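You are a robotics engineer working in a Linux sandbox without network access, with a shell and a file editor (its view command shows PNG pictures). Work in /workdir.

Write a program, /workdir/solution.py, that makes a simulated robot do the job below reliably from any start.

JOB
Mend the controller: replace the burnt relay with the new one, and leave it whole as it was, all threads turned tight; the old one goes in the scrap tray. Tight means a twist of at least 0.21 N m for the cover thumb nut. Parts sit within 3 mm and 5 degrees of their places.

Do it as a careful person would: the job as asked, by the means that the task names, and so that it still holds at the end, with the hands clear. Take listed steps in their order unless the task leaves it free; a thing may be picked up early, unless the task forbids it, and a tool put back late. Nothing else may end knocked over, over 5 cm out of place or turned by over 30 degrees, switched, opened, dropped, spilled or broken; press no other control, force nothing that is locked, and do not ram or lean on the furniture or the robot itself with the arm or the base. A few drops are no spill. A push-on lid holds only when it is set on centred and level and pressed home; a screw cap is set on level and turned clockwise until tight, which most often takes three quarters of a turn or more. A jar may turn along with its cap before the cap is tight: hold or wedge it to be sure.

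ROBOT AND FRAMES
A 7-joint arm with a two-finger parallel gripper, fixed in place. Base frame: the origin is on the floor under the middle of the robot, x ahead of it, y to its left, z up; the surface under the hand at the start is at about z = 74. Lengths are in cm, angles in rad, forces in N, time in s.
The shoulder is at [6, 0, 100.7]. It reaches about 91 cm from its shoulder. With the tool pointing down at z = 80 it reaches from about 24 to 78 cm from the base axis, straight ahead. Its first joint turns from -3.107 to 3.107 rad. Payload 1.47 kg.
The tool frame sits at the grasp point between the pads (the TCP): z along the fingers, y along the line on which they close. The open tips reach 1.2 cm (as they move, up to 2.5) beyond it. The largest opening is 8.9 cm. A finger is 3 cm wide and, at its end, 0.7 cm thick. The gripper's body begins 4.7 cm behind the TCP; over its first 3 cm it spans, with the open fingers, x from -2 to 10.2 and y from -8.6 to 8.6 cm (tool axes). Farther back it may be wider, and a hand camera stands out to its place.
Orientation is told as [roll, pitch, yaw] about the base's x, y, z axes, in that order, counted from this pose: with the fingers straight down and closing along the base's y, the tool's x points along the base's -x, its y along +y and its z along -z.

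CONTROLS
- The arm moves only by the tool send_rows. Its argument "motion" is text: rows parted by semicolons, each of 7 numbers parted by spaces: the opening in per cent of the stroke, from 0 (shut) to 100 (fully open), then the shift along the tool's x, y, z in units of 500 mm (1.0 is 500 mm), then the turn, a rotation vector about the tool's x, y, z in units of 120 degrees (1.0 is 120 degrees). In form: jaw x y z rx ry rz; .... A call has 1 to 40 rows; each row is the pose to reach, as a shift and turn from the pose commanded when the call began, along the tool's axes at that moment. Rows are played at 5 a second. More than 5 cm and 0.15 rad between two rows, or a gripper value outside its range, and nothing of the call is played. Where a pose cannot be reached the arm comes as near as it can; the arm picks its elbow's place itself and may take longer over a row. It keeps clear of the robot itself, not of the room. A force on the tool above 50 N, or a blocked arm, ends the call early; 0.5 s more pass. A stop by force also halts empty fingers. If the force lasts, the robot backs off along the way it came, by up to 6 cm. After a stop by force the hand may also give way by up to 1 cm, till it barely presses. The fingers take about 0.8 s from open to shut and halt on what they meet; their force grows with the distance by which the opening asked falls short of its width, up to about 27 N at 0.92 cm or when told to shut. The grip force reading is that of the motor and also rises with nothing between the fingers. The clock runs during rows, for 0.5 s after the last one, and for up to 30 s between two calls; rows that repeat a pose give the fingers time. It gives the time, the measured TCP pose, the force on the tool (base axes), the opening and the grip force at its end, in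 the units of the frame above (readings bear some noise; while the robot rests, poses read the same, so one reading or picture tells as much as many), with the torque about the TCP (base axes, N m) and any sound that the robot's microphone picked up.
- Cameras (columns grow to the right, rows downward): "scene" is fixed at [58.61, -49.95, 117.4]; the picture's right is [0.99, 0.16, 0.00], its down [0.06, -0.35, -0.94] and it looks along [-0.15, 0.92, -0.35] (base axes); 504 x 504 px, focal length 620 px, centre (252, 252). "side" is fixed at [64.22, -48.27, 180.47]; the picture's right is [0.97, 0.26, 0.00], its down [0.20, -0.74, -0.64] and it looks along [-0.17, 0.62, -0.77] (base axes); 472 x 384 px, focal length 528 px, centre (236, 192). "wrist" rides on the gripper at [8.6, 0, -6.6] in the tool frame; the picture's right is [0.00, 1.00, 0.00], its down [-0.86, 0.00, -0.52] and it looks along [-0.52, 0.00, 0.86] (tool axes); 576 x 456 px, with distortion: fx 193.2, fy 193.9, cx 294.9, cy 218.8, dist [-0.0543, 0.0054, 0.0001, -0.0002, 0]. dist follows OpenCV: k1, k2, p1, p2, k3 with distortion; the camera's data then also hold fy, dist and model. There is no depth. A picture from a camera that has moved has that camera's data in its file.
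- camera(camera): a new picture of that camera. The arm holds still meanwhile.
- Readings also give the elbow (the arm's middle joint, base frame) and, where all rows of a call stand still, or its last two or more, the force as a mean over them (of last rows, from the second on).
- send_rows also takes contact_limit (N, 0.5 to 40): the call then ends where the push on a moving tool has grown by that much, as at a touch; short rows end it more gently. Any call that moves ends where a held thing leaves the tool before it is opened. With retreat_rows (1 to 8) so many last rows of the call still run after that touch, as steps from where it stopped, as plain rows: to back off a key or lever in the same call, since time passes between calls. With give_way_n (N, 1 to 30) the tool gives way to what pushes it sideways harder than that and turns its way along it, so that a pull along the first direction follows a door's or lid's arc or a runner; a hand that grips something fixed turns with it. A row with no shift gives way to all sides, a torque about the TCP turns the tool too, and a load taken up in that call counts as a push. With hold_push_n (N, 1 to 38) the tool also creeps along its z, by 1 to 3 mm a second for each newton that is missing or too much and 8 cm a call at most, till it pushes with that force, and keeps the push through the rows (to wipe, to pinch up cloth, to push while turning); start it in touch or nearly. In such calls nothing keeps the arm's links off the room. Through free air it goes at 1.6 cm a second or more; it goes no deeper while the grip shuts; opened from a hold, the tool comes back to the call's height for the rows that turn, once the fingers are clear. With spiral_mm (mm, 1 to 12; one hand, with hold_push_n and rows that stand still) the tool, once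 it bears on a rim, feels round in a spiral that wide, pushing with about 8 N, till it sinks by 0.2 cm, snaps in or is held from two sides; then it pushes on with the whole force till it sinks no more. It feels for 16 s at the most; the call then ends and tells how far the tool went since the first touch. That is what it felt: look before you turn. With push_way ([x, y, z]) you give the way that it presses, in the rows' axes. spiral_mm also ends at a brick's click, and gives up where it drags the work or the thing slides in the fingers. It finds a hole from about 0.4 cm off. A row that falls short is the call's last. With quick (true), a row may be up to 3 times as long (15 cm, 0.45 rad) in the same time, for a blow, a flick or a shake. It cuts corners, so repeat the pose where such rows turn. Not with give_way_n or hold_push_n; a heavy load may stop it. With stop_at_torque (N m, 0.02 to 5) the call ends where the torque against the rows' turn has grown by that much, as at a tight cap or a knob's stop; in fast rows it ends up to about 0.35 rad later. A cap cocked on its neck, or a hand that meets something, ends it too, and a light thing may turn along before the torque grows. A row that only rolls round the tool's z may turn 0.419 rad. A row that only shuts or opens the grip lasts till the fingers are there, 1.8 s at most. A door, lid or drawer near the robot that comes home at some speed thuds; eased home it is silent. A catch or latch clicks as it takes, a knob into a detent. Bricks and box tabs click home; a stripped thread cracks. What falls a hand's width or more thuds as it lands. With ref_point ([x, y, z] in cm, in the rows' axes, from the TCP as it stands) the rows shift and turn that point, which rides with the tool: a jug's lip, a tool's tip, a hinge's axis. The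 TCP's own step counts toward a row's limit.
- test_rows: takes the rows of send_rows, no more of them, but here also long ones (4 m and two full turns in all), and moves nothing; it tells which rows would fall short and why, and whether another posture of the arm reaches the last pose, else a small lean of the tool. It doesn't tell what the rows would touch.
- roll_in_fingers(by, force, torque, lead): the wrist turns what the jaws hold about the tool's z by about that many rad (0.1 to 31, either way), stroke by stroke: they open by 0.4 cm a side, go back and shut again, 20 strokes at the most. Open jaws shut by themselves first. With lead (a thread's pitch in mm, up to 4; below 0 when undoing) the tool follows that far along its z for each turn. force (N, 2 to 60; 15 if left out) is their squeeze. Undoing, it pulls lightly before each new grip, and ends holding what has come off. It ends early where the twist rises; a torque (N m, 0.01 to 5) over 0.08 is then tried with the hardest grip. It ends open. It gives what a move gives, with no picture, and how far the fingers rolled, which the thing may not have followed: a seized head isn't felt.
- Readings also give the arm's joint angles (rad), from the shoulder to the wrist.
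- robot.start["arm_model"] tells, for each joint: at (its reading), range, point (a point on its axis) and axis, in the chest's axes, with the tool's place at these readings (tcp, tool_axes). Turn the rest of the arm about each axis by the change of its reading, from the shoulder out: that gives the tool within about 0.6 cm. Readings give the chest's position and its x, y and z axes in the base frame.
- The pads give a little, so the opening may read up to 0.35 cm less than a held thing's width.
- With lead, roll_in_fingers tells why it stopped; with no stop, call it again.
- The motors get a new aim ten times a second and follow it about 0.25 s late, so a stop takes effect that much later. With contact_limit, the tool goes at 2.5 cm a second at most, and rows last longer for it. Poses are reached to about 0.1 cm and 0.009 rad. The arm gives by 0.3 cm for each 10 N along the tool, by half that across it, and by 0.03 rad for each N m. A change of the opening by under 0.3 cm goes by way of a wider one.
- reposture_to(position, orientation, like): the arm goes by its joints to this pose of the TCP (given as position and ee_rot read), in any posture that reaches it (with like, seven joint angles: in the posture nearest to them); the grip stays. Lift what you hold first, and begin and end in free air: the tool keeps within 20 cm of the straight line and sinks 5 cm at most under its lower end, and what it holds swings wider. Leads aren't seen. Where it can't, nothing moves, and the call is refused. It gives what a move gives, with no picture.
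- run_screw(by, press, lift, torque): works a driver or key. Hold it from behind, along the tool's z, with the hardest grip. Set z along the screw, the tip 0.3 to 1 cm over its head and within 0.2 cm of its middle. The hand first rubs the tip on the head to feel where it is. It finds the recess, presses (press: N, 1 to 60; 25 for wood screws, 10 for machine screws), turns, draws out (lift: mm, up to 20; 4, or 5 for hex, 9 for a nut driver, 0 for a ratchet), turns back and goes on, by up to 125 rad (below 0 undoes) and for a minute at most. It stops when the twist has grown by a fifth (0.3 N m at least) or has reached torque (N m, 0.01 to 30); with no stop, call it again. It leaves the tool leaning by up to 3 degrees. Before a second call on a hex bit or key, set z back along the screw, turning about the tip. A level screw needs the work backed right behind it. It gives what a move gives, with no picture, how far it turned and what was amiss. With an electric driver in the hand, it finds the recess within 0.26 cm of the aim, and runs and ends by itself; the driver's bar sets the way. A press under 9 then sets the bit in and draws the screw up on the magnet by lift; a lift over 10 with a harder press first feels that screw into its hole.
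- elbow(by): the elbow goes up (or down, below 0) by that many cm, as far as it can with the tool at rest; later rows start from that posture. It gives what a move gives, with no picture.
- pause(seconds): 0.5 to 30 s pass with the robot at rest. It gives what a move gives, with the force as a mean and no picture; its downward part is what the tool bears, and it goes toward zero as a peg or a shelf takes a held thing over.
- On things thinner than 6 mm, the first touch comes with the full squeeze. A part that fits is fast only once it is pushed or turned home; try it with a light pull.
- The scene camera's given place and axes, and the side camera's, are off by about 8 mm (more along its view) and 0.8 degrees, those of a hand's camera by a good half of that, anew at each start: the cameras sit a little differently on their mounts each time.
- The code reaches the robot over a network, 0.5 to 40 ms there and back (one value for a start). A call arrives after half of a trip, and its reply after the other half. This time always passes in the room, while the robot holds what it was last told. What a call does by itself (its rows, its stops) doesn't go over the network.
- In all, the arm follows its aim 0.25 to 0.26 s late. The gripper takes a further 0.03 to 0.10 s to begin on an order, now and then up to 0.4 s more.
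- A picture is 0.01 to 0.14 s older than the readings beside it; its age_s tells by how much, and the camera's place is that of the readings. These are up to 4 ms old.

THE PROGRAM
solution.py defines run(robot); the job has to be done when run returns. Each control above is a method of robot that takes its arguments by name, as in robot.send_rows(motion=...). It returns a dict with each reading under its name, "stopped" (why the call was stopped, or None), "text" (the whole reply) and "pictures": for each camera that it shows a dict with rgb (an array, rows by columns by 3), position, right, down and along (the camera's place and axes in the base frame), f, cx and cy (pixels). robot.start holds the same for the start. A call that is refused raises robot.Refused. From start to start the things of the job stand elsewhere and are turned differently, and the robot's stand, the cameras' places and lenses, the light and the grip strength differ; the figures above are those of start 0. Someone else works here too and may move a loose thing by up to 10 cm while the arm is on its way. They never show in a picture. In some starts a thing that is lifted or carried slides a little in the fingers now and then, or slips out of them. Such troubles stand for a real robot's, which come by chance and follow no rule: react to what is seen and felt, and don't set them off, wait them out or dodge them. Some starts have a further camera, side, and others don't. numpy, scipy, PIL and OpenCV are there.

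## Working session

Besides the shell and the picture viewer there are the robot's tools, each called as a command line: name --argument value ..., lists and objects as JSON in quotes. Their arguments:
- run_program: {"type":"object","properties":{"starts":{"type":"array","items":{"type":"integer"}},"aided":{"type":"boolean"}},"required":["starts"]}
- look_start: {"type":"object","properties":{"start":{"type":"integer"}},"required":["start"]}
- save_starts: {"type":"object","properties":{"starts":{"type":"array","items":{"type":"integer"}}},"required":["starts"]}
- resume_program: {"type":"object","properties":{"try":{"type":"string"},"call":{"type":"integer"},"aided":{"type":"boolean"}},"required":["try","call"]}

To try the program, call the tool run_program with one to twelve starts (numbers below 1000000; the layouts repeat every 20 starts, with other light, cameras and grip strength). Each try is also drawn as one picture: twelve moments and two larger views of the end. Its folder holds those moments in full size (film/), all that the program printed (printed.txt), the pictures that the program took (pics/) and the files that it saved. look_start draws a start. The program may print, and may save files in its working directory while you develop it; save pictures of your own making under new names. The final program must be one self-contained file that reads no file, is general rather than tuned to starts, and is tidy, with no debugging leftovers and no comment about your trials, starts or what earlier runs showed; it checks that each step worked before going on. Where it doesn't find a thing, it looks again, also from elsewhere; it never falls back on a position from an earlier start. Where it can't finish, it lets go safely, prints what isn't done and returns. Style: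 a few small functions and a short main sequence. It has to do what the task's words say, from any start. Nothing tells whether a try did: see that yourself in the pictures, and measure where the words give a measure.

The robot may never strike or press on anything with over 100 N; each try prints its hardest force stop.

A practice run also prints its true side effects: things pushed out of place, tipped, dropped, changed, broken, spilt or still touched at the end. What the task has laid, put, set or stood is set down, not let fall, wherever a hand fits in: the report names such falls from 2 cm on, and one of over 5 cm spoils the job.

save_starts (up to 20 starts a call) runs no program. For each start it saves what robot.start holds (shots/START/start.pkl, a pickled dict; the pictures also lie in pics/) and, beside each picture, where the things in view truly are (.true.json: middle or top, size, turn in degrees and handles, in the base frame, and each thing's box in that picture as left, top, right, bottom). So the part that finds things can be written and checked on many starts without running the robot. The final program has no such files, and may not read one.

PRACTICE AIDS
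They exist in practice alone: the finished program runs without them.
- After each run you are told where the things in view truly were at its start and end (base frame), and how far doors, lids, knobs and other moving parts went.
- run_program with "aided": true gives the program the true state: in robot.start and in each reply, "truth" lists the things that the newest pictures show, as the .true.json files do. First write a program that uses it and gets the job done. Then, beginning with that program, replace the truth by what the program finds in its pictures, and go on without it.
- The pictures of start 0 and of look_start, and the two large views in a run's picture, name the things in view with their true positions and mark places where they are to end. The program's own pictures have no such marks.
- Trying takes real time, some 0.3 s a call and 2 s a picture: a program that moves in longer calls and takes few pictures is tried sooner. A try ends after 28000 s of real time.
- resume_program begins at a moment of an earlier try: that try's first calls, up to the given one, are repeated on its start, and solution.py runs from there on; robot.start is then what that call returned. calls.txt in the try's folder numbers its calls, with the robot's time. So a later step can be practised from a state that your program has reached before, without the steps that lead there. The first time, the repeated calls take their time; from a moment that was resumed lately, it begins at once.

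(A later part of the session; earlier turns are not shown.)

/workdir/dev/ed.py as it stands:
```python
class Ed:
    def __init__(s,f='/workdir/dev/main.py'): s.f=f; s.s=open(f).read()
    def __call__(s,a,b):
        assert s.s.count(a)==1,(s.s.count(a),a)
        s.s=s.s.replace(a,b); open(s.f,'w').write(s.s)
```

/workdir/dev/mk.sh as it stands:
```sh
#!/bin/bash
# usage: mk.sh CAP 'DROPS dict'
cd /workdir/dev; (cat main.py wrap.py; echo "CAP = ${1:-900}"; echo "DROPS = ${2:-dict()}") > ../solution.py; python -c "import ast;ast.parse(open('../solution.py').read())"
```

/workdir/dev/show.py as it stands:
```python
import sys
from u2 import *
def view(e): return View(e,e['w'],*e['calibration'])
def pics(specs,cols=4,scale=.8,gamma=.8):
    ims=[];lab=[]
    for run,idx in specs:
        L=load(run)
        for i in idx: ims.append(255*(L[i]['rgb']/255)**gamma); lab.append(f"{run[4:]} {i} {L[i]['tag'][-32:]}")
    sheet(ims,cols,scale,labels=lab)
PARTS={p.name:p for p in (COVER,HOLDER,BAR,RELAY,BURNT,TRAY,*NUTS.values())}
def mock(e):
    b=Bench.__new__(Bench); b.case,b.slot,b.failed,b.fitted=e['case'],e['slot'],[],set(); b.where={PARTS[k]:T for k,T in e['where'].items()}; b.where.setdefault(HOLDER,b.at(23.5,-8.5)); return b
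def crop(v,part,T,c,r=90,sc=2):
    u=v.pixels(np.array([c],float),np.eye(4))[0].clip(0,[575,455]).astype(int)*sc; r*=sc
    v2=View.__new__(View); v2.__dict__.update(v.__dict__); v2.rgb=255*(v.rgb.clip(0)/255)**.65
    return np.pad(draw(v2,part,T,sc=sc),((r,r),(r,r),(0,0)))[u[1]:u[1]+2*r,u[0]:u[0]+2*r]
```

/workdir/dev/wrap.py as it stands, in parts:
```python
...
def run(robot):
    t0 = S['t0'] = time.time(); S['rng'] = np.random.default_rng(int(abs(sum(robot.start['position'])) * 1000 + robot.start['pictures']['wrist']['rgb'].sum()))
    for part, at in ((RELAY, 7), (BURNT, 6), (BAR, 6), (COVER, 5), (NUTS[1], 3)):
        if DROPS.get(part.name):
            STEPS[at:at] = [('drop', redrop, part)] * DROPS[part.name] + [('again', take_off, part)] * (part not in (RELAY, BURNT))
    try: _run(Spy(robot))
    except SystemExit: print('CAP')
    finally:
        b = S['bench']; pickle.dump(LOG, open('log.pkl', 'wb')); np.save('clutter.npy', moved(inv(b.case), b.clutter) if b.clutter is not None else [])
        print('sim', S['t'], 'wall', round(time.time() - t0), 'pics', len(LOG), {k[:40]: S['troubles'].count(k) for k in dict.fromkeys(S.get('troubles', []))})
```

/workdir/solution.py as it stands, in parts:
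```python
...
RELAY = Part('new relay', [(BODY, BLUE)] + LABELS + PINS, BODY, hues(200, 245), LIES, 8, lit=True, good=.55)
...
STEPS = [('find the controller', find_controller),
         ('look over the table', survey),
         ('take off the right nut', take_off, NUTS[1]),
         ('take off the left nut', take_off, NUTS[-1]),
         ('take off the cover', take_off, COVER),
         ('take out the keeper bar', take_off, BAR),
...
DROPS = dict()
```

run_program --starts '[38,20]' --aided true

```text
start 38: the program ran to its end; ended at 924 s after 536 calls; force stops 0; side effects: none; picture: runs/020_start38/film.png
truly, at the start (base frame, cm): controller cover middle [47.8, 35.4, 82.7], turned -45.0 degrees; relay middle [53.8, 17.4, 75.7], turned -172.0 degrees; cover thumb nut middle [40.2, 43.0, 82.4], turned -45.0 degrees; cover thumb nut middle [55.4, 27.7, 82.4], turned -45.0 degrees; scrap tray top [66.1, 24.4, 74.4], turned 42.0 degrees; kiln controller middle [47.8, 35.4, 78.2], turned -45.0 degrees; leaflet middle [65.5, 56.4, 87.3], turned -39.0 degrees; scrap tray middle [66.1, 24.4, 75.5], turned 42.0 degrees; spares holder middle [56.1, 8.9, 75.1], turned -51.0 degrees
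truly, at the end (base frame, cm): controller cover middle [47.8, 35.3, 82.7], turned -45.0 degrees; relay middle [47.8, 35.4, 77.8], turned 135.0 degrees; cover thumb nut middle [40.2, 43.0, 82.4], turned -130.0 degrees; cover thumb nut middle [55.4, 27.7, 82.4], turned -128.0 degrees; burnt relay middle [66.1, 24.3, 76.9], turned -93.0 degrees; scrap tray top [66.1, 24.4, 74.4], turned 42.0 degrees; kiln controller middle [47.8, 35.3, 78.2], turned -45.0 degrees; leaflet middle [65.5, 56.4, 87.3], turned -39.0 degrees; scrap tray middle [66.1, 24.4, 75.5], turned 42.0 degrees; spares holder middle [56.1, 8.9, 75.1], turned -51.0 degrees
The controller is mended.
sim 923.8 wall 1503 pics 83 {}

start 20: the program ran to its end; ended at 815 s after 479 calls; force stops 0; side effects: none; picture: runs/020_start20/film.png
truly, at the start (base frame, cm): controller cover middle [44.3, 38.9, 82.7], turned -45.0 degrees; relay middle [68.5, 7.8, 76.5], turned 57.0 degrees; cover thumb nut middle [36.6, 46.5, 82.4], turned -45.0 degrees; cover thumb nut middle [51.9, 31.3, 82.4], turned -45.0 degrees; scrap tray top [66.2, 25.5, 74.4], turned -45.0 degrees; kiln controller middle [44.3, 38.9, 78.2], turned -45.0 degrees
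truly, at the end (base frame, cm): controller cover middle [44.1, 38.9, 82.7], turned -45.0 degrees; relay middle [44.2, 38.9, 77.8], turned 135.0 degrees; cover thumb nut middle [36.6, 46.5, 82.4], turned -172.0 degrees; cover thumb nut middle [51.9, 31.3, 82.4], turned -155.0 degrees; burnt relay middle [66.3, 25.6, 76.9], turned 0.0 degrees; scrap tray top [66.2, 25.5, 74.4], turned -45.0 degrees; kiln controller middle [44.2, 38.9, 78.2], turned -45.0 degrees; leaflet middle [56.8, 59.6, 87.3], turned -41.0 degrees; spares holder middle [54.9, 16.3, 75.1], turned -45.0 degrees; scrap tray middle [66.2, 25.5, 75.5], turned -45.0 degrees
The controller is mended.
sim 814.8 wall 1361 pics 79 {}
```

```bash
cd /workdir/dev; cat > e11.py <<'E'
from ed import Ed
sub=Ed('wrap.py')
sub("    for part, at in ((RELAY, 7)","    del STEPS[DROPS.get('last', 99):]\n    for part, at in ((RELAY, 7)")
E
python e11.py; ./mk.sh 3000 "{'burnt relay':3,'new relay':3,'last':8}"; tail -3 ../solution.py
```

```text
        print('sim', S['t'], 'wall', round(time.time() - t0), 'pics', len(LOG), {k[:40]: S['troubles'].count(k) for k in dict.fromkeys(S.get('troubles', []))})
CAP = 3000
DROPS = {'burnt relay':3,'new relay':3,'last':8}
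```

run_program --starts '[29,30,31,32,33,34,35,37,40,41,42,43]' --aided true

```text
start 29: the program ran to its end; ended at 1354 s after 605 calls; force stops 0; side effects: none; picture: runs/021_start29/film.png
truly, at the start (base frame, cm): controller cover middle [37.2, 31.8, 82.7], turned -45.0 degrees; relay middle [32.3, 15.4, 76.5], turned 47.0 degrees; cover thumb nut middle [29.6, 39.5, 82.4], turned -45.0 degrees; cover thumb nut middle [44.8, 24.2, 82.4], turned -45.0 degrees; scrap tray top [59.1, 18.4, 74.4], turned -45.0 degrees; kiln controller middle [37.2, 31.8, 78.2], turned -45.0 degrees; leaflet middle [53.0, 48.8, 87.3], turned -44.0 degrees
truly, at the end (base frame, cm): keeper bar middle [5.0, 45.0, 74.4], turned -45.0 degrees; controller cover middle [16.0, 52.9, 75.3], turned -45.0 degrees; relay middle [35.9, 34.1, 77.8], turned -49.0 degrees; relay middle [32.3, 15.4, 76.5], turned 47.0 degrees; relay middle [44.0, 24.7, 77.8], turned -49.0 degrees; cover thumb nut middle [19.4, 29.8, 74.7], turned 57.0 degrees; cover thumb nut middle [25.1, 24.1, 74.7], turned 48.0 degrees; burnt relay middle [50.0, 23.4, 77.2], turned -53.0 degrees; scrap tray top [59.1, 18.4, 74.4], turned -45.0 degrees; kiln controller middle [39.9, 29.4, 78.2], turned -49.0 degrees; scrap tray middle [59.1, 18.4, 75.5], turned -45.0 degrees; spares holder middle [47.8, 9.2, 75.1], turned -45.0 degrees; leaflet middle [53.0, 48.8, 87.3], turned -44.0 degrees
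FAILED redrop ['burnt relay'] 1354
Not done: drop; drop; put the burnt relay in the scrap tray; drop; drop; drop; plug in the new relay
sim 1353.9 wall 2769 pics 101 {'something is in the way of the burnt rel': 12, 'the fingers missed the burnt relay': 2}

start 30: the program ran to its end; ended at 1403 s after 774 calls; force stops 0; side effects: none; picture: runs/021_start30/film.png
truly, at the start (base frame, cm): controller cover middle [37.2, 38.9, 82.7], turned -45.0 degrees; relay middle [62.6, 13.5, 76.5], turned -92.0 degrees; cover thumb nut middle [29.6, 46.5, 82.4], turned -45.0 degrees; cover thumb nut middle [44.8, 31.3, 82.4], turned -45.0 degrees; scrap tray top [59.1, 25.5, 74.4], turned -45.0 degrees; kiln controller middle [37.2, 38.9, 78.2], turned -45.0 degrees
truly, at the end (base frame, cm): keeper bar middle [5.0, 52.0, 74.4], turned -45.0 degrees; controller cover middle [15.9, 60.1, 75.3], turned -45.0 degrees; relay middle [32.8, 43.3, 77.8], turned -45.0 degrees; relay middle [17.9, 14.4, 6.0], turned -159.0 degrees; relay middle [41.6, 34.5, 77.8], turned -45.0 degrees; cover thumb nut middle [19.6, 36.8, 74.7], turned -27.0 degrees; cover thumb nut middle [25.3, 31.2, 74.7], turned 48.0 degrees; burnt relay middle [60.6, 24.4, 76.1], turned -172.0 degrees; scrap tray top [60.6, 24.0, 74.4], turned -37.0 degrees; spares holder middle [47.8, 16.3, 75.1], turned -45.0 degrees; scrap tray middle [60.6, 24.0, 75.5], turned -37.0 degrees; kiln controller middle [37.2, 38.9, 78.2], turned -45.0 degrees; leaflet middle [52.2, 59.1, 87.3], turned -50.0 degrees
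CAP
sim 1402.8 wall 3002 pics 234 {'the fingers missed the burnt relay': 1, 'the new relay is not to be seen': 4}

start 31: the program ran to its end; ended at 1361 s after 580 calls; force stops 0; side effects: kc burnt was dropped, not set down; picture: runs/021_start31/film.png
truly, at the start (base frame, cm): controller cover middle [43.8, 1.2, 82.7], turned -90.0 degrees; relay middle [30.1, -30.6, 76.5], turned 180.0 degrees; cover thumb nut middle [43.8, 12.0, 82.4], turned -90.0 degrees; cover thumb nut middle [43.8, -9.6, 82.4], turned -90.0 degrees; scrap tray top [46.7, -21.9, 74.4], turned -110.0 degrees; kiln controller middle [43.8, 1.2, 78.2], turned -90.0 degrees; leaflet middle [68.6, 8.9, 87.3], turned -98.0 degrees; scrap tray middle [46.7, -21.9, 75.5], turned -110.0 degrees; spares holder middle [35.3, -22.3, 75.1], turned -90.0 degrees
truly, at the end (base frame, cm): keeper bar middle [30.1, 33.3, 74.4], turned -89.0 degrees; controller cover middle [43.7, 31.2, 75.3], turned -90.0 degrees; relay middle [44.5, 3.7, 77.8], turned -97.0 degrees; relay middle [30.1, -30.6, 76.5], turned 180.0 degrees; relay middle [43.0, -8.6, 77.8], turned -97.0 degrees; cover thumb nut middle [29.8, 12.2, 74.7], turned 35.0 degrees; cover thumb nut middle [29.6, 4.3, 74.7], turned 64.0 degrees; burnt relay middle [47.3, -14.2, 76.4], turned -97.0 degrees; scrap tray top [46.7, -22.7, 74.4], turned -107.0 degrees; kiln controller middle [43.7, -2.4, 78.2], turned -97.0 degrees; scrap tray middle [46.7, -22.7, 75.5], turned -107.0 degrees; spares holder middle [35.3, -22.3, 75.1], turned -90.0 degrees; leaflet middle [68.6, 8.9, 87.3], turned -98.0 degrees
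CAP
sim 1360.6 wall 3015 pics 125 {'it slipped out of the fingers': 1, 'something is in the way of the burnt rel': 9}

start 32: the program ran to its end; ended at 798 s after 516 calls; force stops 0; side effects: none; picture: runs/021_start32/film.png
truly, at the start (base frame, cm): controller cover middle [44.3, 31.8, 82.7], turned -45.0 degrees; relay middle [42.2, 14.3, 76.5], turned -142.0 degrees; cover thumb nut middle [36.6, 39.5, 82.4], turned -45.0 degrees; cover thumb nut middle [51.9, 24.2, 82.4], turned -45.0 degrees; scrap tray top [66.2, 18.4, 74.4], turned -45.0 degrees; spares holder middle [54.9, 9.2, 75.1], turned -45.0 degrees; kiln controller middle [44.3, 31.8, 78.2], turned -45.0 degrees; scrap tray middle [66.2, 18.4, 75.5], turned -45.0 degrees
truly, at the end (base frame, cm): keeper bar middle [37.7, 33.7, 80.0], turned -47.0 degrees; controller cover middle [23.1, 53.1, 75.3], turned -45.0 degrees; relay middle [39.9, 36.2, 77.8], turned -45.0 degrees; relay middle [42.2, 14.3, 76.5], turned -142.0 degrees; relay middle [48.6, 27.4, 77.8], turned -45.0 degrees; cover thumb nut middle [26.6, 29.8, 74.7], turned 16.0 degrees; cover thumb nut middle [32.3, 24.1, 74.7], turned -164.0 degrees; burnt relay middle [44.3, 31.8, 77.8], turned -45.0 degrees; scrap tray top [66.2, 18.4, 74.4], turned -45.0 degrees; kiln controller middle [44.3, 31.8, 78.2], turned -45.0 degrees; leaflet middle [65.4, 43.7, 87.3], turned -48.0 degrees; spares holder middle [54.9, 9.2, 75.1], turned -45.0 degrees; scrap tray middle [66.2, 18.4, 75.5], turned -45.0 degrees
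FAILED take_off ['keeper bar'] 798
Not done: take out the keeper bar; drop; drop; drop; put the burnt relay in the scrap tray; drop; drop; drop; plug in the new relay
sim 797.6 wall 1351 pics 78 {'it slipped out of the fingers': 1, 'the keeper bar has moved': 4, 'something is in the way of the keeper ba': 1, 'the keeper bar is out of reach': 24}

start 33: the program ran to its end; ended at 1499 s after 713 calls; force stops 0; side effects: kc scrap was pushed out of place; kc burnt was dropped, not set down; picture: runs/021_start33/film.png
truly, at the start (base frame, cm): controller cover middle [44.3, 31.8, 82.7], turned -45.0 degrees; relay middle [42.7, 13.0, 76.5], turned -113.0 degrees; cover thumb nut middle [36.6, 39.5, 82.4], turned -45.0 degrees; cover thumb nut middle [51.9, 24.2, 82.4], turned -45.0 degrees; scrap tray top [62.6, 18.7, 74.4], turned -107.0 degrees
truly, at the end (base frame, cm): keeper bar middle [12.0, 45.0, 74.4], turned -45.0 degrees; controller cover middle [23.0, 52.9, 75.3], turned -45.0 degrees; relay middle [41.9, 37.9, 78.0], turned -58.0 degrees; relay middle [42.7, 13.0, 76.5], turned -113.0 degrees; relay middle [48.3, 27.6, 77.8], turned -58.0 degrees; cover thumb nut middle [26.6, 29.7, 74.7], turned 27.0 degrees; cover thumb nut middle [32.2, 24.0, 74.7], turned -91.0 degrees; burnt relay middle [44.7, 44.2, 76.4], turned 55.0 degrees; scrap tray top [67.3, 14.8, 74.4], turned -101.0 degrees; kiln controller middle [45.0, 32.8, 78.2], turned -58.0 degrees; leaflet middle [57.9, 55.6, 87.3], turned -54.0 degrees; spares holder middle [54.9, 9.2, 75.1], turned -45.0 degrees; scrap tray middle [67.3, 14.8, 75.5], turned -101.0 degrees
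CAP
sim 1490.2 wall 3002 pics 135 {'the fingers missed the burnt relay': 1, 'something is in the way of the burnt rel': 13, 'it slipped out of the fingers': 1}

start 34: the program ran to its end; ended at 1509 s after 838 calls; force stops 0; side effects: kc relay1 on the floor; picture: runs/021_start34/film.png
truly, at the start (base frame, cm): controller cover middle [37.2, 31.8, 82.7], turned -45.0 degrees; relay middle [40.0, 6.8, 76.5], turned -179.0 degrees; cover thumb nut middle [29.6, 39.5, 82.4], turned -45.0 degrees; cover thumb nut middle [44.8, 24.2, 82.4], turned -45.0 degrees; scrap tray top [59.1, 18.4, 74.4], turned -45.0 degrees; kiln controller middle [37.2, 31.8, 78.2], turned -45.0 degrees; leaflet middle [49.3, 53.7, 87.3], turned -57.0 degrees
truly, at the end (base frame, cm): keeper bar middle [5.0, 45.0, 74.4], turned -45.0 degrees; controller cover middle [16.0, 53.0, 75.3], turned -45.0 degrees; relay middle [32.8, 36.2, 77.8], turned -45.0 degrees; relay middle [66.6, -131.5, 1.4], turned -94.0 degrees; relay middle [41.6, 27.4, 77.8], turned -45.0 degrees; cover thumb nut middle [19.4, 29.7, 74.7], turned 41.0 degrees; cover thumb nut middle [25.2, 24.1, 74.7], turned 51.0 degrees; burnt relay middle [59.1, 18.7, 76.1], turned 88.0 degrees; scrap tray top [59.5, 18.6, 74.4], turned -46.0 degrees; kiln controller middle [37.2, 31.8, 78.2], turned -45.0 degrees; leaflet middle [49.3, 53.7, 87.3], turned -57.0 degrees; spares holder middle [47.8, 9.2, 75.1], turned -45.0 degrees; scrap tray middle [59.5, 18.6, 75.5], turned -46.0 degrees
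CAP
sim 1506.0 wall 3004 pics 270 {'the new relay has moved': 1, 'the new relay is not to be seen': 4}

start 35: the program ran to its end; ended at 1187 s after 484 calls; force stops 0; side effects: none; picture: runs/021_start35/film.png
truly, at the start (base frame, cm): controller cover middle [33.7, 42.4, 82.7], turned -45.0 degrees; relay middle [53.4, 13.6, 76.5], turned -44.0 degrees; cover thumb nut middle [26.0, 50.1, 82.4], turned -45.0 degrees; cover thumb nut middle [41.3, 34.8, 82.4], turned -45.0 degrees; scrap tray top [55.6, 29.0, 74.4], turned -45.0 degrees; spares holder middle [44.3, 19.8, 75.1], turned -45.0 degrees; scrap tray middle [55.6, 29.0, 75.5], turned -45.0 degrees
truly, at the end (base frame, cm): keeper bar middle [1.6, 55.6, 74.4], turned -45.0 degrees; controller cover middle [12.4, 63.7, 75.3], turned -45.0 degrees; relay middle [29.3, 46.8, 77.8], turned -45.0 degrees; relay middle [53.4, 13.6, 76.5], turned -44.0 degrees; relay middle [38.0, 38.0, 77.8], turned -45.0 degrees; cover thumb nut middle [16.0, 40.3, 74.7], turned -27.0 degrees; cover thumb nut middle [21.7, 34.7, 74.7], turned 58.0 degrees; burnt relay middle [54.2, 44.5, 75.7], turned 136.0 degrees; scrap tray top [55.6, 29.0, 74.4], turned -45.0 degrees; kiln controller middle [33.7, 42.4, 78.2], turned -45.0 degrees; leaflet middle [54.3, 61.3, 87.3], turned -41.0 degrees
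CAP
sim 1186.9 wall 3006 pics 149 {'the burnt relay is not to be seen': 3}

start 37: the program ran to its end; ended at 1614 s after 886 calls; force stops 0; side effects: none; picture: runs/021_start37/film.png
truly, at the start (base frame, cm): controller cover middle [33.7, 35.4, 82.7], turned -45.0 degrees; relay middle [41.6, 7.0, 76.5], turned 48.0 degrees; cover thumb nut middle [26.0, 43.0, 82.4], turned -45.0 degrees; cover thumb nut middle [41.3, 27.7, 82.4], turned -45.0 degrees; scrap tray top [55.6, 21.9, 74.4], turned -45.0 degrees; spares holder middle [44.3, 12.7, 75.1], turned -45.0 degrees; scrap tray middle [55.6, 21.9, 75.5], turned -45.0 degrees; kiln controller middle [33.7, 35.4, 78.2], turned -45.0 degrees; leaflet middle [60.2, 44.8, 87.3], turned -36.0 degrees
truly, at the end (base frame, cm): 
CAP
sim 1614.4 wall 3000 pics 207 {'it slipped out of the fingers': 1, 'something is in the way of the burnt rel': 8, 'the fingers missed the new relay': 1, 'something is in the way of the new relay': 3, 'the new relay is not to be seen': 1}

start 40: the program ran to its end; ended at 1027 s after 503 calls; force stops 0; side effects: kc burnt was dropped, not set down; picture: runs/021_start40/film.png
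truly, at the start (base frame, cm): controller cover middle [44.3, 38.9, 82.7], turned -45.0 degrees; relay middle [68.5, 7.8, 76.5], turned 57.0 degrees; cover thumb nut middle [36.6, 46.5, 82.4], turned -45.0 degrees; cover thumb nut middle [51.9, 31.3, 82.4], turned -45.0 degrees; scrap tray top [66.2, 25.5, 74.4], turned -45.0 degrees; kiln controller middle [44.3, 38.9, 78.2], turned -45.0 degrees
truly, at the end (base frame, cm): keeper bar middle [12.1, 52.0, 74.4], turned -45.0 degrees; controller cover middle [23.0, 60.1, 75.3], turned -45.0 degrees; relay middle [41.4, 42.2, 77.8], turned -48.0 degrees; relay middle [68.5, 7.8, 76.5], turned 57.0 degrees; relay middle [49.8, 33.1, 77.8], turned -48.0 degrees; cover thumb nut middle [26.6, 36.8, 74.7], turned -98.0 degrees; cover thumb nut middle [32.3, 31.0, 74.7], turned -90.0 degrees; burnt relay middle [55.3, 31.8, 77.2], turned -60.0 degrees; scrap tray top [66.2, 25.5, 74.4], turned -45.0 degrees; kiln controller middle [45.6, 37.6, 78.2], turned -48.0 degrees; spares holder middle [54.9, 16.3, 75.1], turned -45.0 degrees; scrap tray middle [66.2, 25.5, 75.5], turned -45.0 degrees; leaflet middle [56.8, 59.6, 87.3], turned -41.0 degrees
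FAILED redrop ['burnt relay'] 1027
Not done: drop; drop; put the burnt relay in the scrap tray; drop; drop; drop; plug in the new relay
sim 1027.2 wall 1896 pics 72 {'something is in the way of the burnt rel': 14}

start 41: the program ran to its end; ended at 1519 s after 870 calls; force stops 0; side effects: kc relay1 on the floor; picture: runs/021_start41/film.png
truly, at the start (base frame, cm): controller cover middle [40.7, 35.4, 82.7], turned -45.0 degrees; relay middle [60.5, 4.7, 76.5], turned -7.0 degrees; cover thumb nut middle [33.1, 43.0, 82.4], turned -45.0 degrees; cover thumb nut middle [48.4, 27.7, 82.4], turned -45.0 degrees; scrap tray top [62.6, 21.9, 74.4], turned -45.0 degrees; kiln controller middle [40.7, 35.4, 78.2], turned -45.0 degrees
truly, at the end (base frame, cm): keeper bar middle [8.4, 48.6, 74.4], turned -45.0 degrees; controller cover middle [19.4, 56.5, 75.3], turned -45.0 degrees; relay middle [36.3, 39.7, 77.8], turned -45.0 degrees; relay middle [-3.0, 35.5, 1.7], turned 21.0 degrees; relay middle [45.1, 31.0, 77.8], turned -45.0 degrees; cover thumb nut middle [23.0, 33.3, 74.7], turned 16.0 degrees; cover thumb nut middle [28.7, 27.6, 74.7], turned 48.0 degrees; burnt relay middle [62.6, 20.5, 75.8], turned 7.0 degrees; scrap tray top [63.5, 20.6, 74.4], turned -43.0 degrees; kiln controller middle [40.7, 35.4, 78.2], turned -45.0 degrees; leaflet middle [62.7, 47.9, 87.3], turned -41.0 degrees; spares holder middle [51.3, 12.7, 75.1], turned -45.0 degrees; scrap tray middle [63.5, 20.6, 75.5], turned -43.0 degrees
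CAP
sim 1515.2 wall 3001 pics 265 {'the new relay is not to be seen': 4}

start 42: the program ran to its end; ended at 1355 s after 581 calls; force stops 0; side effects: none; picture: runs/021_start42/film.png
truly, at the start (base frame, cm): controller cover middle [37.2, 38.9, 82.7], turned -45.0 degrees; relay middle [36.6, 18.9, 76.5], turned 129.0 degrees; cover thumb nut middle [29.6, 46.5, 82.4], turned -45.0 degrees; cover thumb nut middle [44.8, 31.3, 82.4], turned -45.0 degrees; scrap tray top [59.1, 25.5, 74.4], turned -45.0 degrees; kiln controller middle [37.2, 38.9, 78.2], turned -45.0 degrees; spares holder middle [47.8, 16.3, 75.1], turned -45.0 degrees; scrap tray middle [59.1, 25.5, 75.5], turned -45.0 degrees; leaflet middle [45.7, 65.8, 87.3], turned -41.0 degrees
truly, at the end (base frame, cm): keeper bar middle [5.0, 52.1, 74.4], turned -45.0 degrees; controller cover middle [15.9, 60.1, 75.3], turned -45.0 degrees; relay middle [34.3, 42.7, 77.8], turned -43.0 degrees; relay middle [36.6, 18.9, 76.5], turned 129.0 degrees; relay middle [43.4, 34.3, 77.8], turned -43.0 degrees; cover thumb nut middle [19.4, 36.7, 74.7], turned -22.0 degrees; cover thumb nut middle [25.3, 31.0, 74.7], turned 56.0 degrees; burnt relay middle [48.0, 33.3, 77.3], turned -43.0 degrees; scrap tray top [59.1, 25.5, 74.4], turned -45.0 degrees; kiln controller middle [38.8, 38.5, 78.2], turned -43.0 degrees; scrap tray middle [59.1, 25.5, 75.5], turned -45.0 degrees; spares holder middle [47.8, 16.3, 75.1], turned -45.0 degrees; leaflet middle [45.7, 65.8, 87.3], turned -41.0 degrees
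FAILED redrop ['burnt relay'] 1355
Not done: drop; drop; put the burnt relay in the scrap tray; drop; drop; drop; plug in the new relay
sim 1355.0 wall 2761 pics 99 {'it slipped out of the fingers': 3, 'something is in the way of the burnt rel': 12}

start 43: the program ran to its end; ended at 1458 s after 715 calls; force stops 0; side effects: none; picture: runs/021_start43/film.png
truly, at the start (base frame, cm): controller cover middle [37.2, 38.9, 82.7], turned -45.0 degrees; relay middle [46.8, 8.6, 76.5], turned 54.0 degrees; cover thumb nut middle [29.6, 46.5, 82.4], turned -45.0 degrees; cover thumb nut middle [44.8, 31.3, 82.4], turned -45.0 degrees; scrap tray top [59.1, 25.5, 74.4], turned -45.0 degrees; kiln controller middle [37.2, 38.9, 78.2], turned -45.0 degrees; leaflet middle [48.9, 59.1, 87.3], turned -53.0 degrees; spares holder middle [47.8, 16.3, 75.1], turned -45.0 degrees; scrap tray middle [59.1, 25.5, 75.5], turned -45.0 degrees
truly, at the end (base frame, cm): keeper bar middle [5.0, 52.1, 74.4], turned -45.0 degrees; controller cover middle [16.1, 60.1, 75.3], turned -45.0 degrees; relay middle [35.3, 41.8, 77.8], turned -49.0 degrees; relay middle [46.8, 8.6, 76.5], turned 54.0 degrees; relay middle [43.5, 32.6, 77.8], turned -49.0 degrees; cover thumb nut middle [19.6, 36.9, 74.7], turned -22.0 degrees; cover thumb nut middle [25.3, 31.1, 74.7], turned 57.0 degrees; burnt relay middle [49.7, 31.4, 76.4], turned -48.0 degrees; scrap tray top [59.4, 25.1, 74.4], turned -45.0 degrees; kiln controller middle [39.4, 37.2, 78.2], turned -49.0 degrees; spares holder middle [47.8, 16.3, 75.1], turned -45.0 degrees; scrap tray middle [59.4, 25.1, 75.5], turned -45.0 degrees; leaflet middle [48.9, 59.1, 87.3], turned -53.0 degrees
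CAP
sim 1440.6 wall 3008 pics 145 {'it slipped out of the fingers': 1, 'something is in the way of the burnt rel': 12}
```

```bash
cd /workdir/dev; export OMP_NUM_THREADS=1; python drops.py $(cd ../runs; ls -d 021_*) 2>&1 | sed 's/array//; s/ relay//' | tail -60
```

```text
29 burnt [ 9  2 16] -> (([10.4,  2.6,  3.2]), 0) FAIL 14 962 [28]
30 burnt [ 0  0 11] -> (([0. , 0.6, 4.5]), 55) ok 1 67 [28]
30 burnt [14  3 16] -> (([25.5,  8.1,  1.9]), 90) ok 0 80 [32]
30 burnt [17  4 14] -> (([17.4,  6.8,  1.8]), 90) ok 0 52 [42]
30 new [  6 -13  16] -> (([  3.7, -31. , -67.9]), 90) ? 4 9999 [62]
31 burnt [12  1 16] -> (([10.5,  4.9,  2.4]), 90) ? 9 9999 [30]
33 burnt [16  3 16] -> (([26.2,  2.3,  2. ]), 90) ok 4 243 [28]
33 burnt [ 4  1 18] -> (([-8.9,  4.3,  2.3]), 90) ok 2 173 [52]
34 burnt [18  4 16] -> (([22.1,  8.1,  2.1]), 90) ok 0 55 [28]
34 burnt [ 6  2 16] -> (([-3.5,  4. ,  2.4]), 90) ok 0 49 [35]
34 burnt [ 1  0 14] -> (([-2.3,  4.7,  2.4]), 90) ok 0 56 [39]
34 new [  5 -11  16] -> (([136.4, -94.7, -72.6]), 90) ? 4 9999 [63]
35 burnt [18  4 16] -> (([13. , 16. ,  1.7]), 90) ? 3 9999 [28]
37 burnt [23  5 16] -> None ok 0 88 [31]
37 burnt [12  2 17] -> None ok 0 73 [42]
37 burnt [18  4 15] -> None ok 8 447 [51]
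37 new [ 0  0 16] -> None ? 5 9999 [131]
40 burnt [11  3 16] -> (([10.6,  3.8,  3.2]), 0) FAIL 14 642 [28]
41 burnt [16  4 16] -> (([26.7,  5.2,  1.8]), 90) ok 0 38 [30]
41 burnt [ 0  0 11] -> (([-0.3,  0.2,  4.7]), 90) ok 0 61 [33]
41 burnt [ 0  0 14] -> (([ 1.1, -4.4,  3.3]), 91) ok 0 74 [37]
41 new [ 3 -6 16] -> (([ 6.2, -4.9,  3.6]), 110) ok 2 328 [56]
41 new [ 0  0 15] -> (([-1. ,  4.6,  2.1]), 90) ok 0 52 [143]
41 new [  5 -10  15] -> (([-31. , -30.8, -72.3]), 90) ? 2 9999 [147]
42 burnt [ 9  2 16] -> (([10.5,  3.2,  4.8]), 62) ok 7 566 [32]
43 burnt [18  4 16] -> (([24.9,  5. ,  1.8]), 90) ok 0 62 [33]
43 burnt [18  4 14] -> (([16.3,  4.5,  1.4]), 90) ok 6 238 [43]
43 burnt [ 8  1 15] -> (([10.1,  3. ,  4.2]), 130) ? 6 9999 [74]
```

```bash
cd /workdir/dev; export OMP_NUM_THREADS=1; awk '/===== take_off \[.keeper/{f=1} f' ../runs/021_start32/trace.txt | grep "!!\|\* \|PIC\|contact" | grep -v "Trouble: the k\|test_rows" | cut -c1-175 | head -60
```

```text
  316.1    PIC 23 take_off>take>grasp>find>measure_case>look_from>look
  319.4    PIC 24 take_off>take>grasp>find>measure_case>look_from>look
  319.4 * measure_case ERR [-0.03  0.01  0.08] yaw -0.01 cpu 0.2
  319.4 * find keeper bar [-0.   0.   6.3  0.   0.   0. ] ERR [-0.03 -0.02  0.  ] yaw -0.0 tilt 0/0 cpu 0.2
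  325.0    take>grasp>move  {'contact_limit': 4} [ 1.51 -0.03  8.82  0.   -0.    3.14] F [0.7, 0.5, -0.1] Mz 0.02 w 3.76 q [ 0.33 -0.14  0.75  1.55] 
  326.4 * grasp keeper bar held [ 1.5  -0.   -2.54 -0.    0.   -3.14] cpu 0.2
  328.5    take>lift>rise>move  {'contact_limit': 30} [ 1.45  0.01 11.39 -0.   -0.    3.14] F [-0.3, 0.2, -0.3] Mz -0.03 w 2.22 q [ 0.34 -0.11  0.81  1.53] 
  328.5 * free_place keeper bar [-32.  -13.5   0.    0.    0.    0. ] cpu 0.0
  331.6 !! Trouble: it slipped out of the fingers
  344.3    PIC 25 take_off>take>grasp>find>inspect>look
  345.9    PIC 26 take_off>take>grasp>find>inspect>look
  345.9 * spot keeper bar None none cpu 2.7
  345.9    PIC 27 take_off>take>grasp>find>look
  345.9 * spot keeper bar [-6.54 -3.45  5.75 -0.14  0.34 -0.04] ERR [-1.13  0.33  0.33] yaw -0.7 tilt 21/89 cpu 1.8
  353.4    PIC 28 take_off>take>grasp>find>inspect>look
  355.0    PIC 29 take_off>take>grasp>find>inspect>look
  355.0 * spot keeper bar [-7.09 -3.31  6.54  1.41  0.24 -0.28] ERR [-1.82  0.03  0.8 ] yaw -0.1 tilt 81/89 cpu 3.1
  355.0 * find keeper bar [-7.09 -3.31  6.54  1.41  0.24 -0.28] ERR [-1.82  0.03  0.8 ] yaw -0.1 tilt 81/89 cpu 8.2
  362.4    take>grasp>move  {'contact_limit': 4} [-15.36  -3.19  11.17   0.01   0.34  -0.05] F [1.0, 1.2, -0.2] Mz -0.01 w 3.79 q [ 0.33  0.42  0.74 -1.71] 
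  363.6    PIC 30 take_off>take>grasp>look
  363.6 !! grasp the keeper bar has moved
  372.9    PIC 31 take_off>take>grasp>find>inspect>look
  374.5    PIC 32 take_off>take>grasp>find>inspect>look
  374.5 * spot keeper bar [-6.9  -3.28  6.42  1.47  0.24 -0.3 ] ERR [-1.64  0.05  0.65] yaw -0.3 tilt 85/89 cpu 3.7
  374.5 * find keeper bar [-6.9  -3.28  6.42  1.47  0.24 -0.3 ] ERR [-1.64  0.05  0.65] yaw -0.3 tilt 85/89 cpu 3.9
  382.9    take>grasp>move  {'contact_limit': 4} [-11.33  -3.49  10.44   0.01   0.35  -0.06] F [-0.5, 0.0, 0.3] Mz 0.0 w 3.79 q [ 0.37  0.44  0.74 -1.81] 
  387.3    PIC 33 take_off>take>grasp>look
  387.3 !! grasp the keeper bar has moved
  401.8    PIC 34 take_off>take>grasp>drag>find>inspect>look
  403.3    PIC 35 take_off>take>grasp>drag>find>inspect>look
  403.3 * spot keeper bar [-7.36 -3.18  6.54  1.51  0.23 -0.31] ERR [-2.1   0.15  0.76] yaw -0.3 tilt 87/89 cpu 6.2
  403.3 * find keeper bar [-7.36 -3.18  6.54  1.51  0.23 -0.31] ERR [-2.1   0.15  0.76] yaw -0.3 tilt 87/89 cpu 6.4
  418.2    take>grasp>drag>move  {'contact_limit': 3} [-18.28  -2.87  12.4    0.     0.    -1.57] F [-1.0, 0.9, 0.0] Mz -0.02 w 0.0 q [ 0.69 -0.2   0.84  0.44] 
  426.0    PIC 36 take_off>take>grasp>find>inspect>look
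  427.6    PIC 37 take_off>take>grasp>find>inspect>look
  427.6 * spot keeper bar [-7.82 -3.12  6.68  1.52  0.23 -0.31] ERR [-2.56  0.21  0.9 ] yaw -0.2 tilt 88/89 cpu 5.4
  427.6 * find keeper bar [-7.82 -3.12  6.68  1.52  0.23 -0.31] ERR [-2.56  0.21  0.9 ] yaw -0.2 tilt 88/89 cpu 5.7
  444.5    take>grasp>move  {'contact_limit': 4} [-8.54 -3.55  9.3   0.    0.34 -0.05] F [-0.1, 0.6, -0.1] Mz 0.02 w 3.8 q [ 0.64  0.32  0.72 -1.8 ] 
  448.9    PIC 38 take_off>take>grasp>look
  448.9 !! grasp the keeper bar has moved
  458.2    PIC 39 take_off>take>grasp>find>inspect>look
  459.8    PIC 40 take_off>take>grasp>find>inspect>look
  459.8 * spot keeper bar [-8.36 -3.16  6.95  1.5   0.23 -0.31] ERR [-3.11  0.17  1.18] yaw -0.4 tilt 87/89 cpu 4.1
  459.8 * find keeper bar [-8.36 -3.16  6.95  1.5   0.23 -0.31] ERR [-3.11  0.17  1.18] yaw -0.4 tilt 87/89 cpu 4.3
  470.5    take>grasp>move  {'contact_limit': 4} [-9.2  -3.95  8.96  0.02  0.35 -0.06] F [0.1, -0.3, 0.4] Mz 0.02 w 3.76 q [ 0.73  0.31  0.68 -1.77] 
  471.6    PIC 41 take_off>take>grasp>look
  471.6 !! grasp the keeper bar has moved
  481.1    PIC 42 take_off>take>grasp>drag>find>inspect>look
  482.7    PIC 43 take_off>take>grasp>drag>find>inspect>look
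  482.7 * spot keeper bar None none cpu 3.3
  482.7    PIC 44 take_off>take>grasp>drag>find>look
  482.7 * spot keeper bar [ 0.31 -4.56 -0.06 -1.29  0.07 -0.01] ERR [ 5.6  -0.45 -5.75] yaw 0.5 tilt 74/89 cpu 2.5
  497.1    PIC 45 take_off>take>grasp>drag>find>inspect>look
  498.7    PIC 46 take_off>take>grasp>drag>find>inspect>look
  498.7 * spot keeper bar None none cpu 4.7
  498.7    PIC 47 take_off>take>grasp>drag>find>look
  498.7 * spot keeper bar None none cpu 3.9
  510.4    PIC 48 take_off>take>grasp>drag>find>look_from>look
  510.4 * spot keeper bar None none cpu 3.8
  516.1    PIC 49 take_off>take>grasp>drag>find>look_from>look
```

```bash
cd /workdir/dev; export OMP_NUM_THREADS=1; cat > a.py <<'E'
from show import *
pics([('021_start32',[25,26,27,28,29,30,33,38,48])],3,.8)
E
python a.py; awk '/===== take_off \[.keeper/{f=1} f' ../runs/021_start32/trace.txt | sed -n '/ 516.1/,$p' | grep -v "PIC" | cut -c1-215 | head -24
```

```text
  516.1    take>grasp>drag>find>look_from>look>travel>move   [  0.08 -16.72  20.98  -0.    -0.    -1.58] F [-0.9, 0.6, -0.5] Mz -0.02 w 4.99 q [ 0.38  0.2   1.09 -0.31] 
  516.1 * spot keeper bar [-3.9  -3.12  0.89 -1.24  0.31  0.14] ERR [ 1.43  0.99 -4.8 ] yaw -0.7 tilt 73/89 cpu 3.6
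  523.1    take>grasp>drag>find>inspect>look>travel>move   [-7.53 -9.86 12.1  -0.    0.   -0.06] F [-0.6, -0.6, 0.5] Mz 0.03 w 4.99 q [ 0.38  0.04  0.76 -1.47] 
  524.6    take>grasp>drag>find>inspect>look>travel>move   [-11.96  -2.64  12.06   0.01   0.    -0.07] F [-0.3, 0.2, 0.3] Mz 0.06 w 4.99 q [ 0.42 -0.09  0.8  -1.28] 
  524.6 * spot keeper bar [-5.23 -3.38  5.82  1.51  0.24 -0.32] ERR [ 0.02 -0.05  0.03] yaw -0.3 tilt 87/89 cpu 3.3
  524.6 * find keeper bar [-5.23 -3.38  5.82  1.51  0.24 -0.32] ERR [ 0.02 -0.05  0.03] yaw -0.3 tilt 87/89 cpu 25.9
  530.8    take>grasp>drag>fingers   [-11.95  -2.63  12.07   0.01   0.01  -0.07] F [0.4, 0.0, 0.1] Mz 0.01 w 0.8 q [ 0.42 -0.09  0.8  -1.28] 
  532.1    take>grasp>drag>travel>rise>move   [-12.03  -2.63  14.78   0.01   0.01  -0.07] F [0.1, -0.2, -0.6] Mz -0.01 w 0.8 q [ 0.43 -0.06  0.88 -1.3 ] 
  533.5    take>grasp>drag>travel>move   [-16.04  -3.14  14.73  -0.    -0.01   0.  ] F [-0.9, 0.0, -0.9] Mz 0.0 w 0.8 q [ 0.47 -0.09  0.89 -1.26] 
  535.2    take>grasp>drag>move  {'contact_limit': 3} [-16.11  -3.22  12.57   0.    -0.     0.  ] F [0.1, -0.7, -1.4] Mz 0.0 w 0.8 q [ 0.46 -0.11  0.83 -1.25] ['stopped in row 5: the force on the tool changed by as 
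  537.9    take>grasp>drag  {'hold_push_n': 4, 'give_way_n': 8} [-18.55  -3.08  11.92  -0.    -0.    -0.  ] F [0.3, -0.9, 3.1] Mz -0.02 w 0.8 q [ 0.48 -0.14  0.82 -1.18] 
  539.0    take>grasp>drag>let_go>fingers   [-18.6   -3.12  11.81   0.    -0.     0.  ] F [-0.1, 0.9, -0.1] Mz -0.02 w 2.23 q [ 0.48 -0.14  0.82 -1.18] 
  541.2    take>grasp>drag>let_go>rise>move   [-18.61  -3.16  14.86   0.    -0.     0.  ] F [0.3, -1.3, 0.3] Mz -0.02 w 2.23 q [ 0.49 -0.1   0.9  -1.2 ] 
  542.3    take>grasp>drag>let_go>travel>move   [-18.61  -3.16  14.85   0.    -0.     0.  ] F [1.0, 0.1, -0.1] Mz -0.03 w 2.23 q [ 0.49 -0.1   0.9  -1.2 ] 
  546.9    take>grasp>find>inspect>look>travel>move   [-10.    -9.59  14.66  -0.01  -0.    -2.78] F [0.7, 0.1, -0.6] Mz 0.01 w 5.03 q [0.39 0.07 0.85 1.29] 
  548.5    take>grasp>find>inspect>look>travel>move   [ -8.69 -10.56  14.68   0.01  -0.     3.08] F [0.1, 0.5, 0.1] Mz 0.03 w 5.03 q [0.41 0.09 0.84 1.66] 
  550.0    take>grasp>find>inspect>look>travel>move   [-3.34 -3.88 14.69 -0.    0.    3.08] F [-0.2, -0.6, 0.3] Mz -0.01 w 5.03 q [ 0.35 -0.03  0.87  1.63] 
  550.0 * spot keeper bar [-6.31 -2.65  5.88  1.51  0.29 -0.28] ERR [-0.12  0.05 -0.11] yaw -0.0 tilt 88/90 cpu 4.4
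  550.0 * find keeper bar [-6.31 -2.65  5.88  1.51  0.29 -0.28] ERR [-0.12  0.05 -0.11] yaw -0.0 tilt 88/90 cpu 4.6
  555.7    take>grasp>travel>rise>move   [-3.38 -3.87 15.33 -0.01  0.    3.08] F [-0.4, 0.2, 0.7] Mz -0.01 w 3.83 q [ 0.36 -0.03  0.89  1.62] 
  557.4    take>grasp>travel>move   [-4.35 -3.02 15.3  -0.59 -0.   -3.08] F [-1.0, 0.0, 0.2] Mz 0.01 w 3.83 q [0.33 0.4  0.98 1.17] 
  561.0    take>grasp>move  {'contact_limit': 4} [-4.28 -3.07  8.61  0.57  0.    3.09] F [-0.4, -1.3, 1.7] Mz 0.03 w 3.79 q [0.33 0.4  0.8  1.14] ['stopped in row 14: the force on the tool changed by as much as was 
  561.0 !! grasp something is in the way of the keeper bar
  561.0 !! Trouble: something is in the way of the keeper bar
```

View /tmp/m.png

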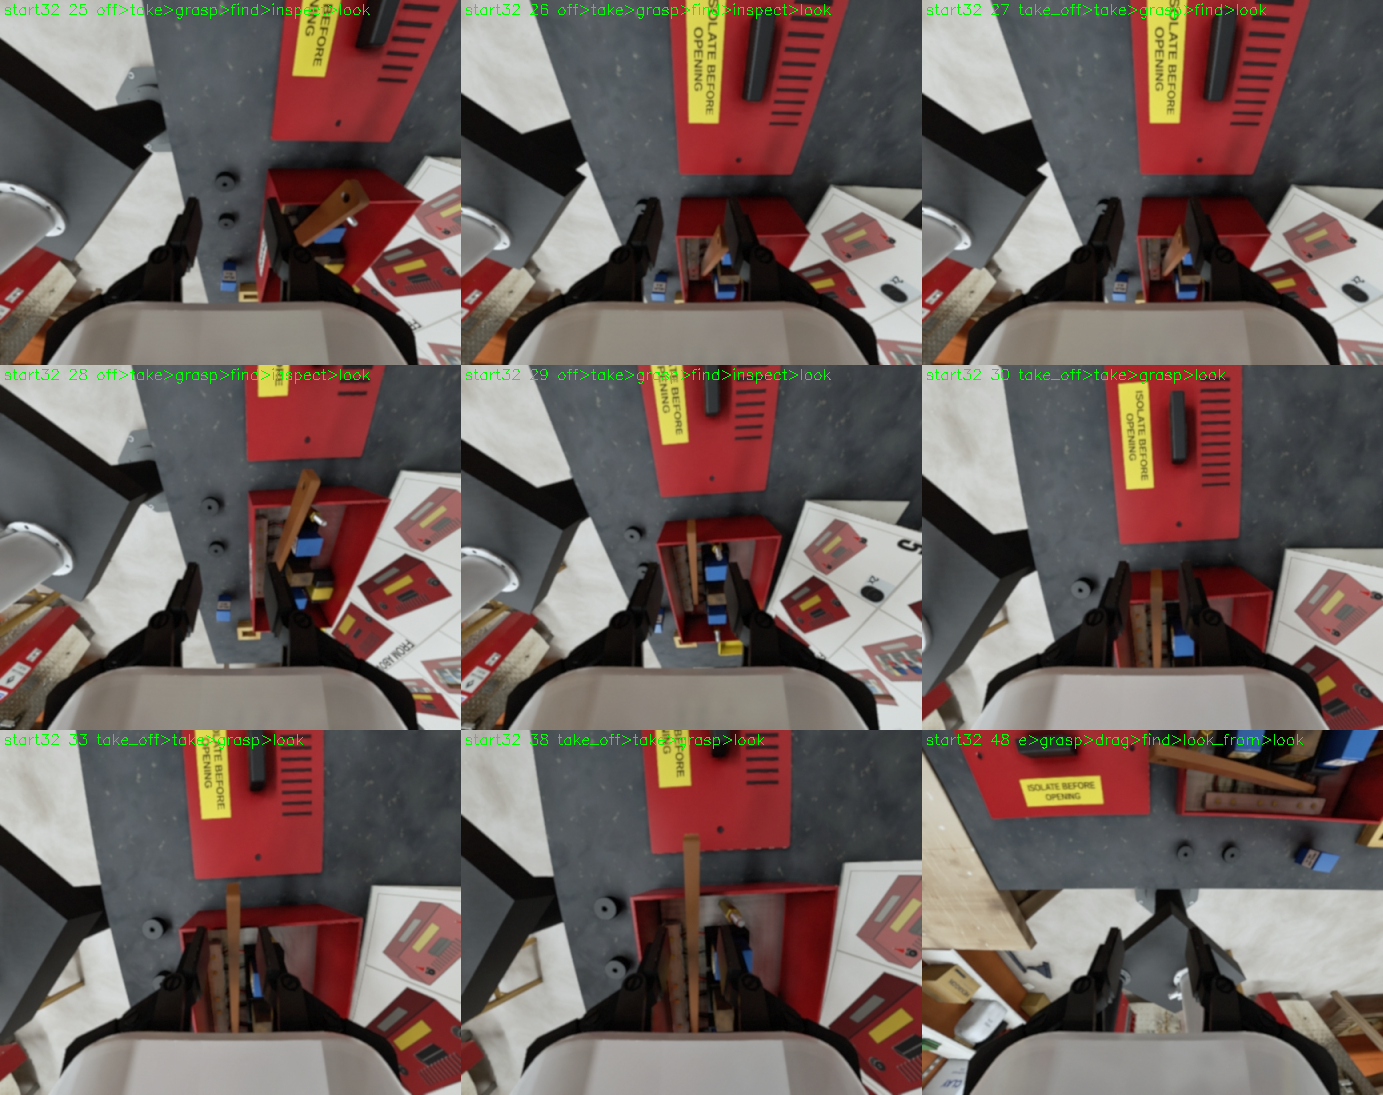

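```bash
cd /workdir/dev; export OMP_NUM_THREADS=1; awk '/===== take_off \[.keeper/{f=1} f' ../runs/021_start32/trace.txt | sed -n '/ 561.0 !! Trouble/,$p' | grep -v "PIC" | cut -c1-235 | awk '/test_rows/{n++; if(n>2) next} {print}' | head -34; grep -c test_rows ../runs/021_start32/trace.txt
```

```text
  561.0 !! Trouble: something is in the way of the keeper bar
  562.0    let_go>fingers   [-4.28 -3.05  8.61  0.57  0.    3.09] F [-1.0, -1.1, 1.3] Mz -0.01 w 3.79 q [0.33 0.4  0.8  1.14] 
  564.1    let_go>rise>move   [-4.28 -3.11 11.56  0.57  0.    3.09] F [0.1, -0.1, 0.0] Mz 0.01 w 3.84 q [0.33 0.4  0.88 1.16] 
  565.4    let_go>travel>rise>move   [-4.32 -3.13 15.33  0.57  0.    3.09] F [0.4, 0.7, 0.3] Mz 0.0 w 3.84 q [0.33 0.39 0.98 1.19] 
  566.5    let_go>travel>move   [-4.33 -3.14 15.31  0.57  0.    3.09] F [0.5, -0.1, -0.1] Mz -0.01 w 3.84 q [0.33 0.39 0.98 1.19] 
  567.8    rise>move   [-4.28 -3.12 20.98  0.57  0.    3.09] F [-0.5, -0.4, 0.8] Mz 0.01 w 3.84 q [0.32 0.39 1.13 1.23] 
  568.6     elbow {'by': 20} [-4.28 -3.11 20.96  0.57  0.    3.09] F [-0.7, -0.3, 0.0] Mz -0.01 w 3.84 q [0.32 0.39 1.13 1.23] ['out of reach, approached as far as the arm can: row 1']
  573.3    take>grasp>find>inspect>look>travel>move   [-8.17 -8.23 17.8   0.    0.   -0.82] F [-0.2, -1.1, -0.1] Mz 0.03 w 5.04 q [ 0.35  0.06  0.94 -0.71] 
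  575.4    take>grasp>find>inspect>look>travel>move   [ -9.47 -10.01  16.62   0.     0.     0.  ] F [0.3, -0.3, -0.1] Mz 0.01 w 5.04 q [ 0.31  0.07  0.9  -1.5 ] 
  577.0    take>grasp>find>inspect>look>travel>move   [-14.54  -3.08  16.68   0.     0.     0.  ] F [-0.5, -0.3, 0.6] Mz 0.05 w 5.04 q [ 0.38 -0.04  0.94 -1.33] 
  577.0 * spot keeper bar [-6.15 -2.8   6.09  1.51  0.28 -0.28] ERR [ 0.04 -0.1   0.11] yaw -0.5 tilt 88/90 cpu 7.7
  577.0 * find keeper bar [-6.15 -2.8   6.09  1.51  0.28 -0.28] ERR [ 0.04 -0.1   0.11] yaw -0.5 tilt 88/90 cpu 8.0
  586.5    take>grasp>travel>move   [-14.23  -3.13  15.48   0.     0.36  -0.01] F [-0.4, -0.2, 0.9] Mz 0.02 w 3.84 q [ 0.35  0.43  0.88 -1.77] 
  587.6    take>grasp>settle   [-14.36  -3.08  15.47   0.     0.36  -0.01] F [0.1, 0.9, -0.4] Mz -0.05 w 3.84 q [ 0.35  0.43  0.88 -1.76] 
  590.3    take>grasp>move  {'contact_limit': 4} [-14.32  -3.27  10.88  -0.     0.36  -0.01] F [-0.1, -0.3, -0.3] Mz 0.02 w 3.84 q [ 0.36  0.44  0.76 -1.8 ] 
  591.4    take>grasp>settle   [-14.37  -3.13  10.87  -0.     0.37  -0.01] F [0.8, 0.4, 0.5] Mz 0.02 w 3.84 q [ 0.36  0.45  0.76 -1.81] 
  592.8    take>grasp>fingers   [-14.37  -3.13  10.87   0.     0.37  -0.01] F [0.1, -0.4, -0.5] Mz -0.03 w 0.82 q [ 0.36  0.45  0.76 -1.81] 
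  592.8 * grasp keeper bar held [ 9.38  0.4  -1.47  1.57 -0.    0.  ] cpu 8.3
  595.0    take>lift>rise>move  {'contact_limit': 30} [-14.38  -3.1   13.38  -0.     0.37  -0.01] F [0.4, -0.5, -1.1] Mz 0.01 w 0.82 q [ 0.36  0.45  0.83 -1.79] 
  595.0 * free_place keeper bar [-32.  -13.5   0.    0.    0.    0. ] cpu 0.0
  595.0    test_rows would fall short: row 2 (row 2: the arm is stretched; short by 7.7 cm and 0.384 rad; no clear posture reaches the last pose from here)
  595.0 !! Trouble: the keeper bar is out of reach
  595.0 * free_place keeper bar [-32.  -13.5   0.    0.    0.    0. ] cpu 0.0
  595.0    test_rows would fall short: row 2 (row 2: the arm is stretched; short by 7.7 cm and 0.384 rad; no clear posture reaches the last pose from here)
  595.0 !! Trouble: the keeper bar is out of reach
  595.0 * free_place keeper bar [-32.  -13.5   0.    0.    0.    0. ] cpu 0.0
  595.0 !! Trouble: the keeper bar is out of reach
  596.9    rise>move  {'contact_limit': 4} [-14.36  -3.1   10.86  -0.     0.37  -0.01] F [1.4, -0.5, 0.3] Mz -0.01 w 0.82 q [ 0.37  0.45  0.76 -1.81] ['stopped in row 7: the force on the tool changed by as much as was asked; the comman
  598.0    let_go>fingers   [-14.36  -3.1   10.85  -0.     0.37  -0.01] F [0.0, -0.3, 0.7] Mz 0.02 w 2.15 q [ 0.37  0.45  0.76 -1.81] 
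  600.2    let_go>rise>move   [-14.35  -3.13  13.8   -0.     0.37  -0.01] F [0.0, -0.9, 0.9] Mz -0.02 w 2.15 q [ 0.37  0.44  0.84 -1.79] 
  601.3    let_go>travel>rise>move   [-14.36  -3.15  14.65  -0.     0.37  -0.01] F [-0.1, -0.5, 0.4] Mz -0.03 w 2.15 q [ 0.37  0.44  0.86 -1.78] 
  602.4    let_go>travel>move   [-14.32  -3.13  14.54  -0.     0.37  -0.01] F [0.4, 1.4, -0.4] Mz -0.03 w 2.15 q [ 0.37  0.44  0.86 -1.78] 
  603.9    rise>move   [-14.39  -3.08  21.06  -0.     0.37  -0.01] F [0.4, 0.1, -0.1] Mz -0.01 w 2.15 q [ 0.36  0.43  1.04 -1.73] 
  604.7     elbow {'by': 20} [-14.38  -3.08  21.04  -0.     0.37  -0.01] F [-0.2, -0.3, 0.2] Mz -0.01 w 2.15 q [ 0.36  0.43  1.04 -1.73] ['out of reach, approached as far as the arm can: row 1']
24
```

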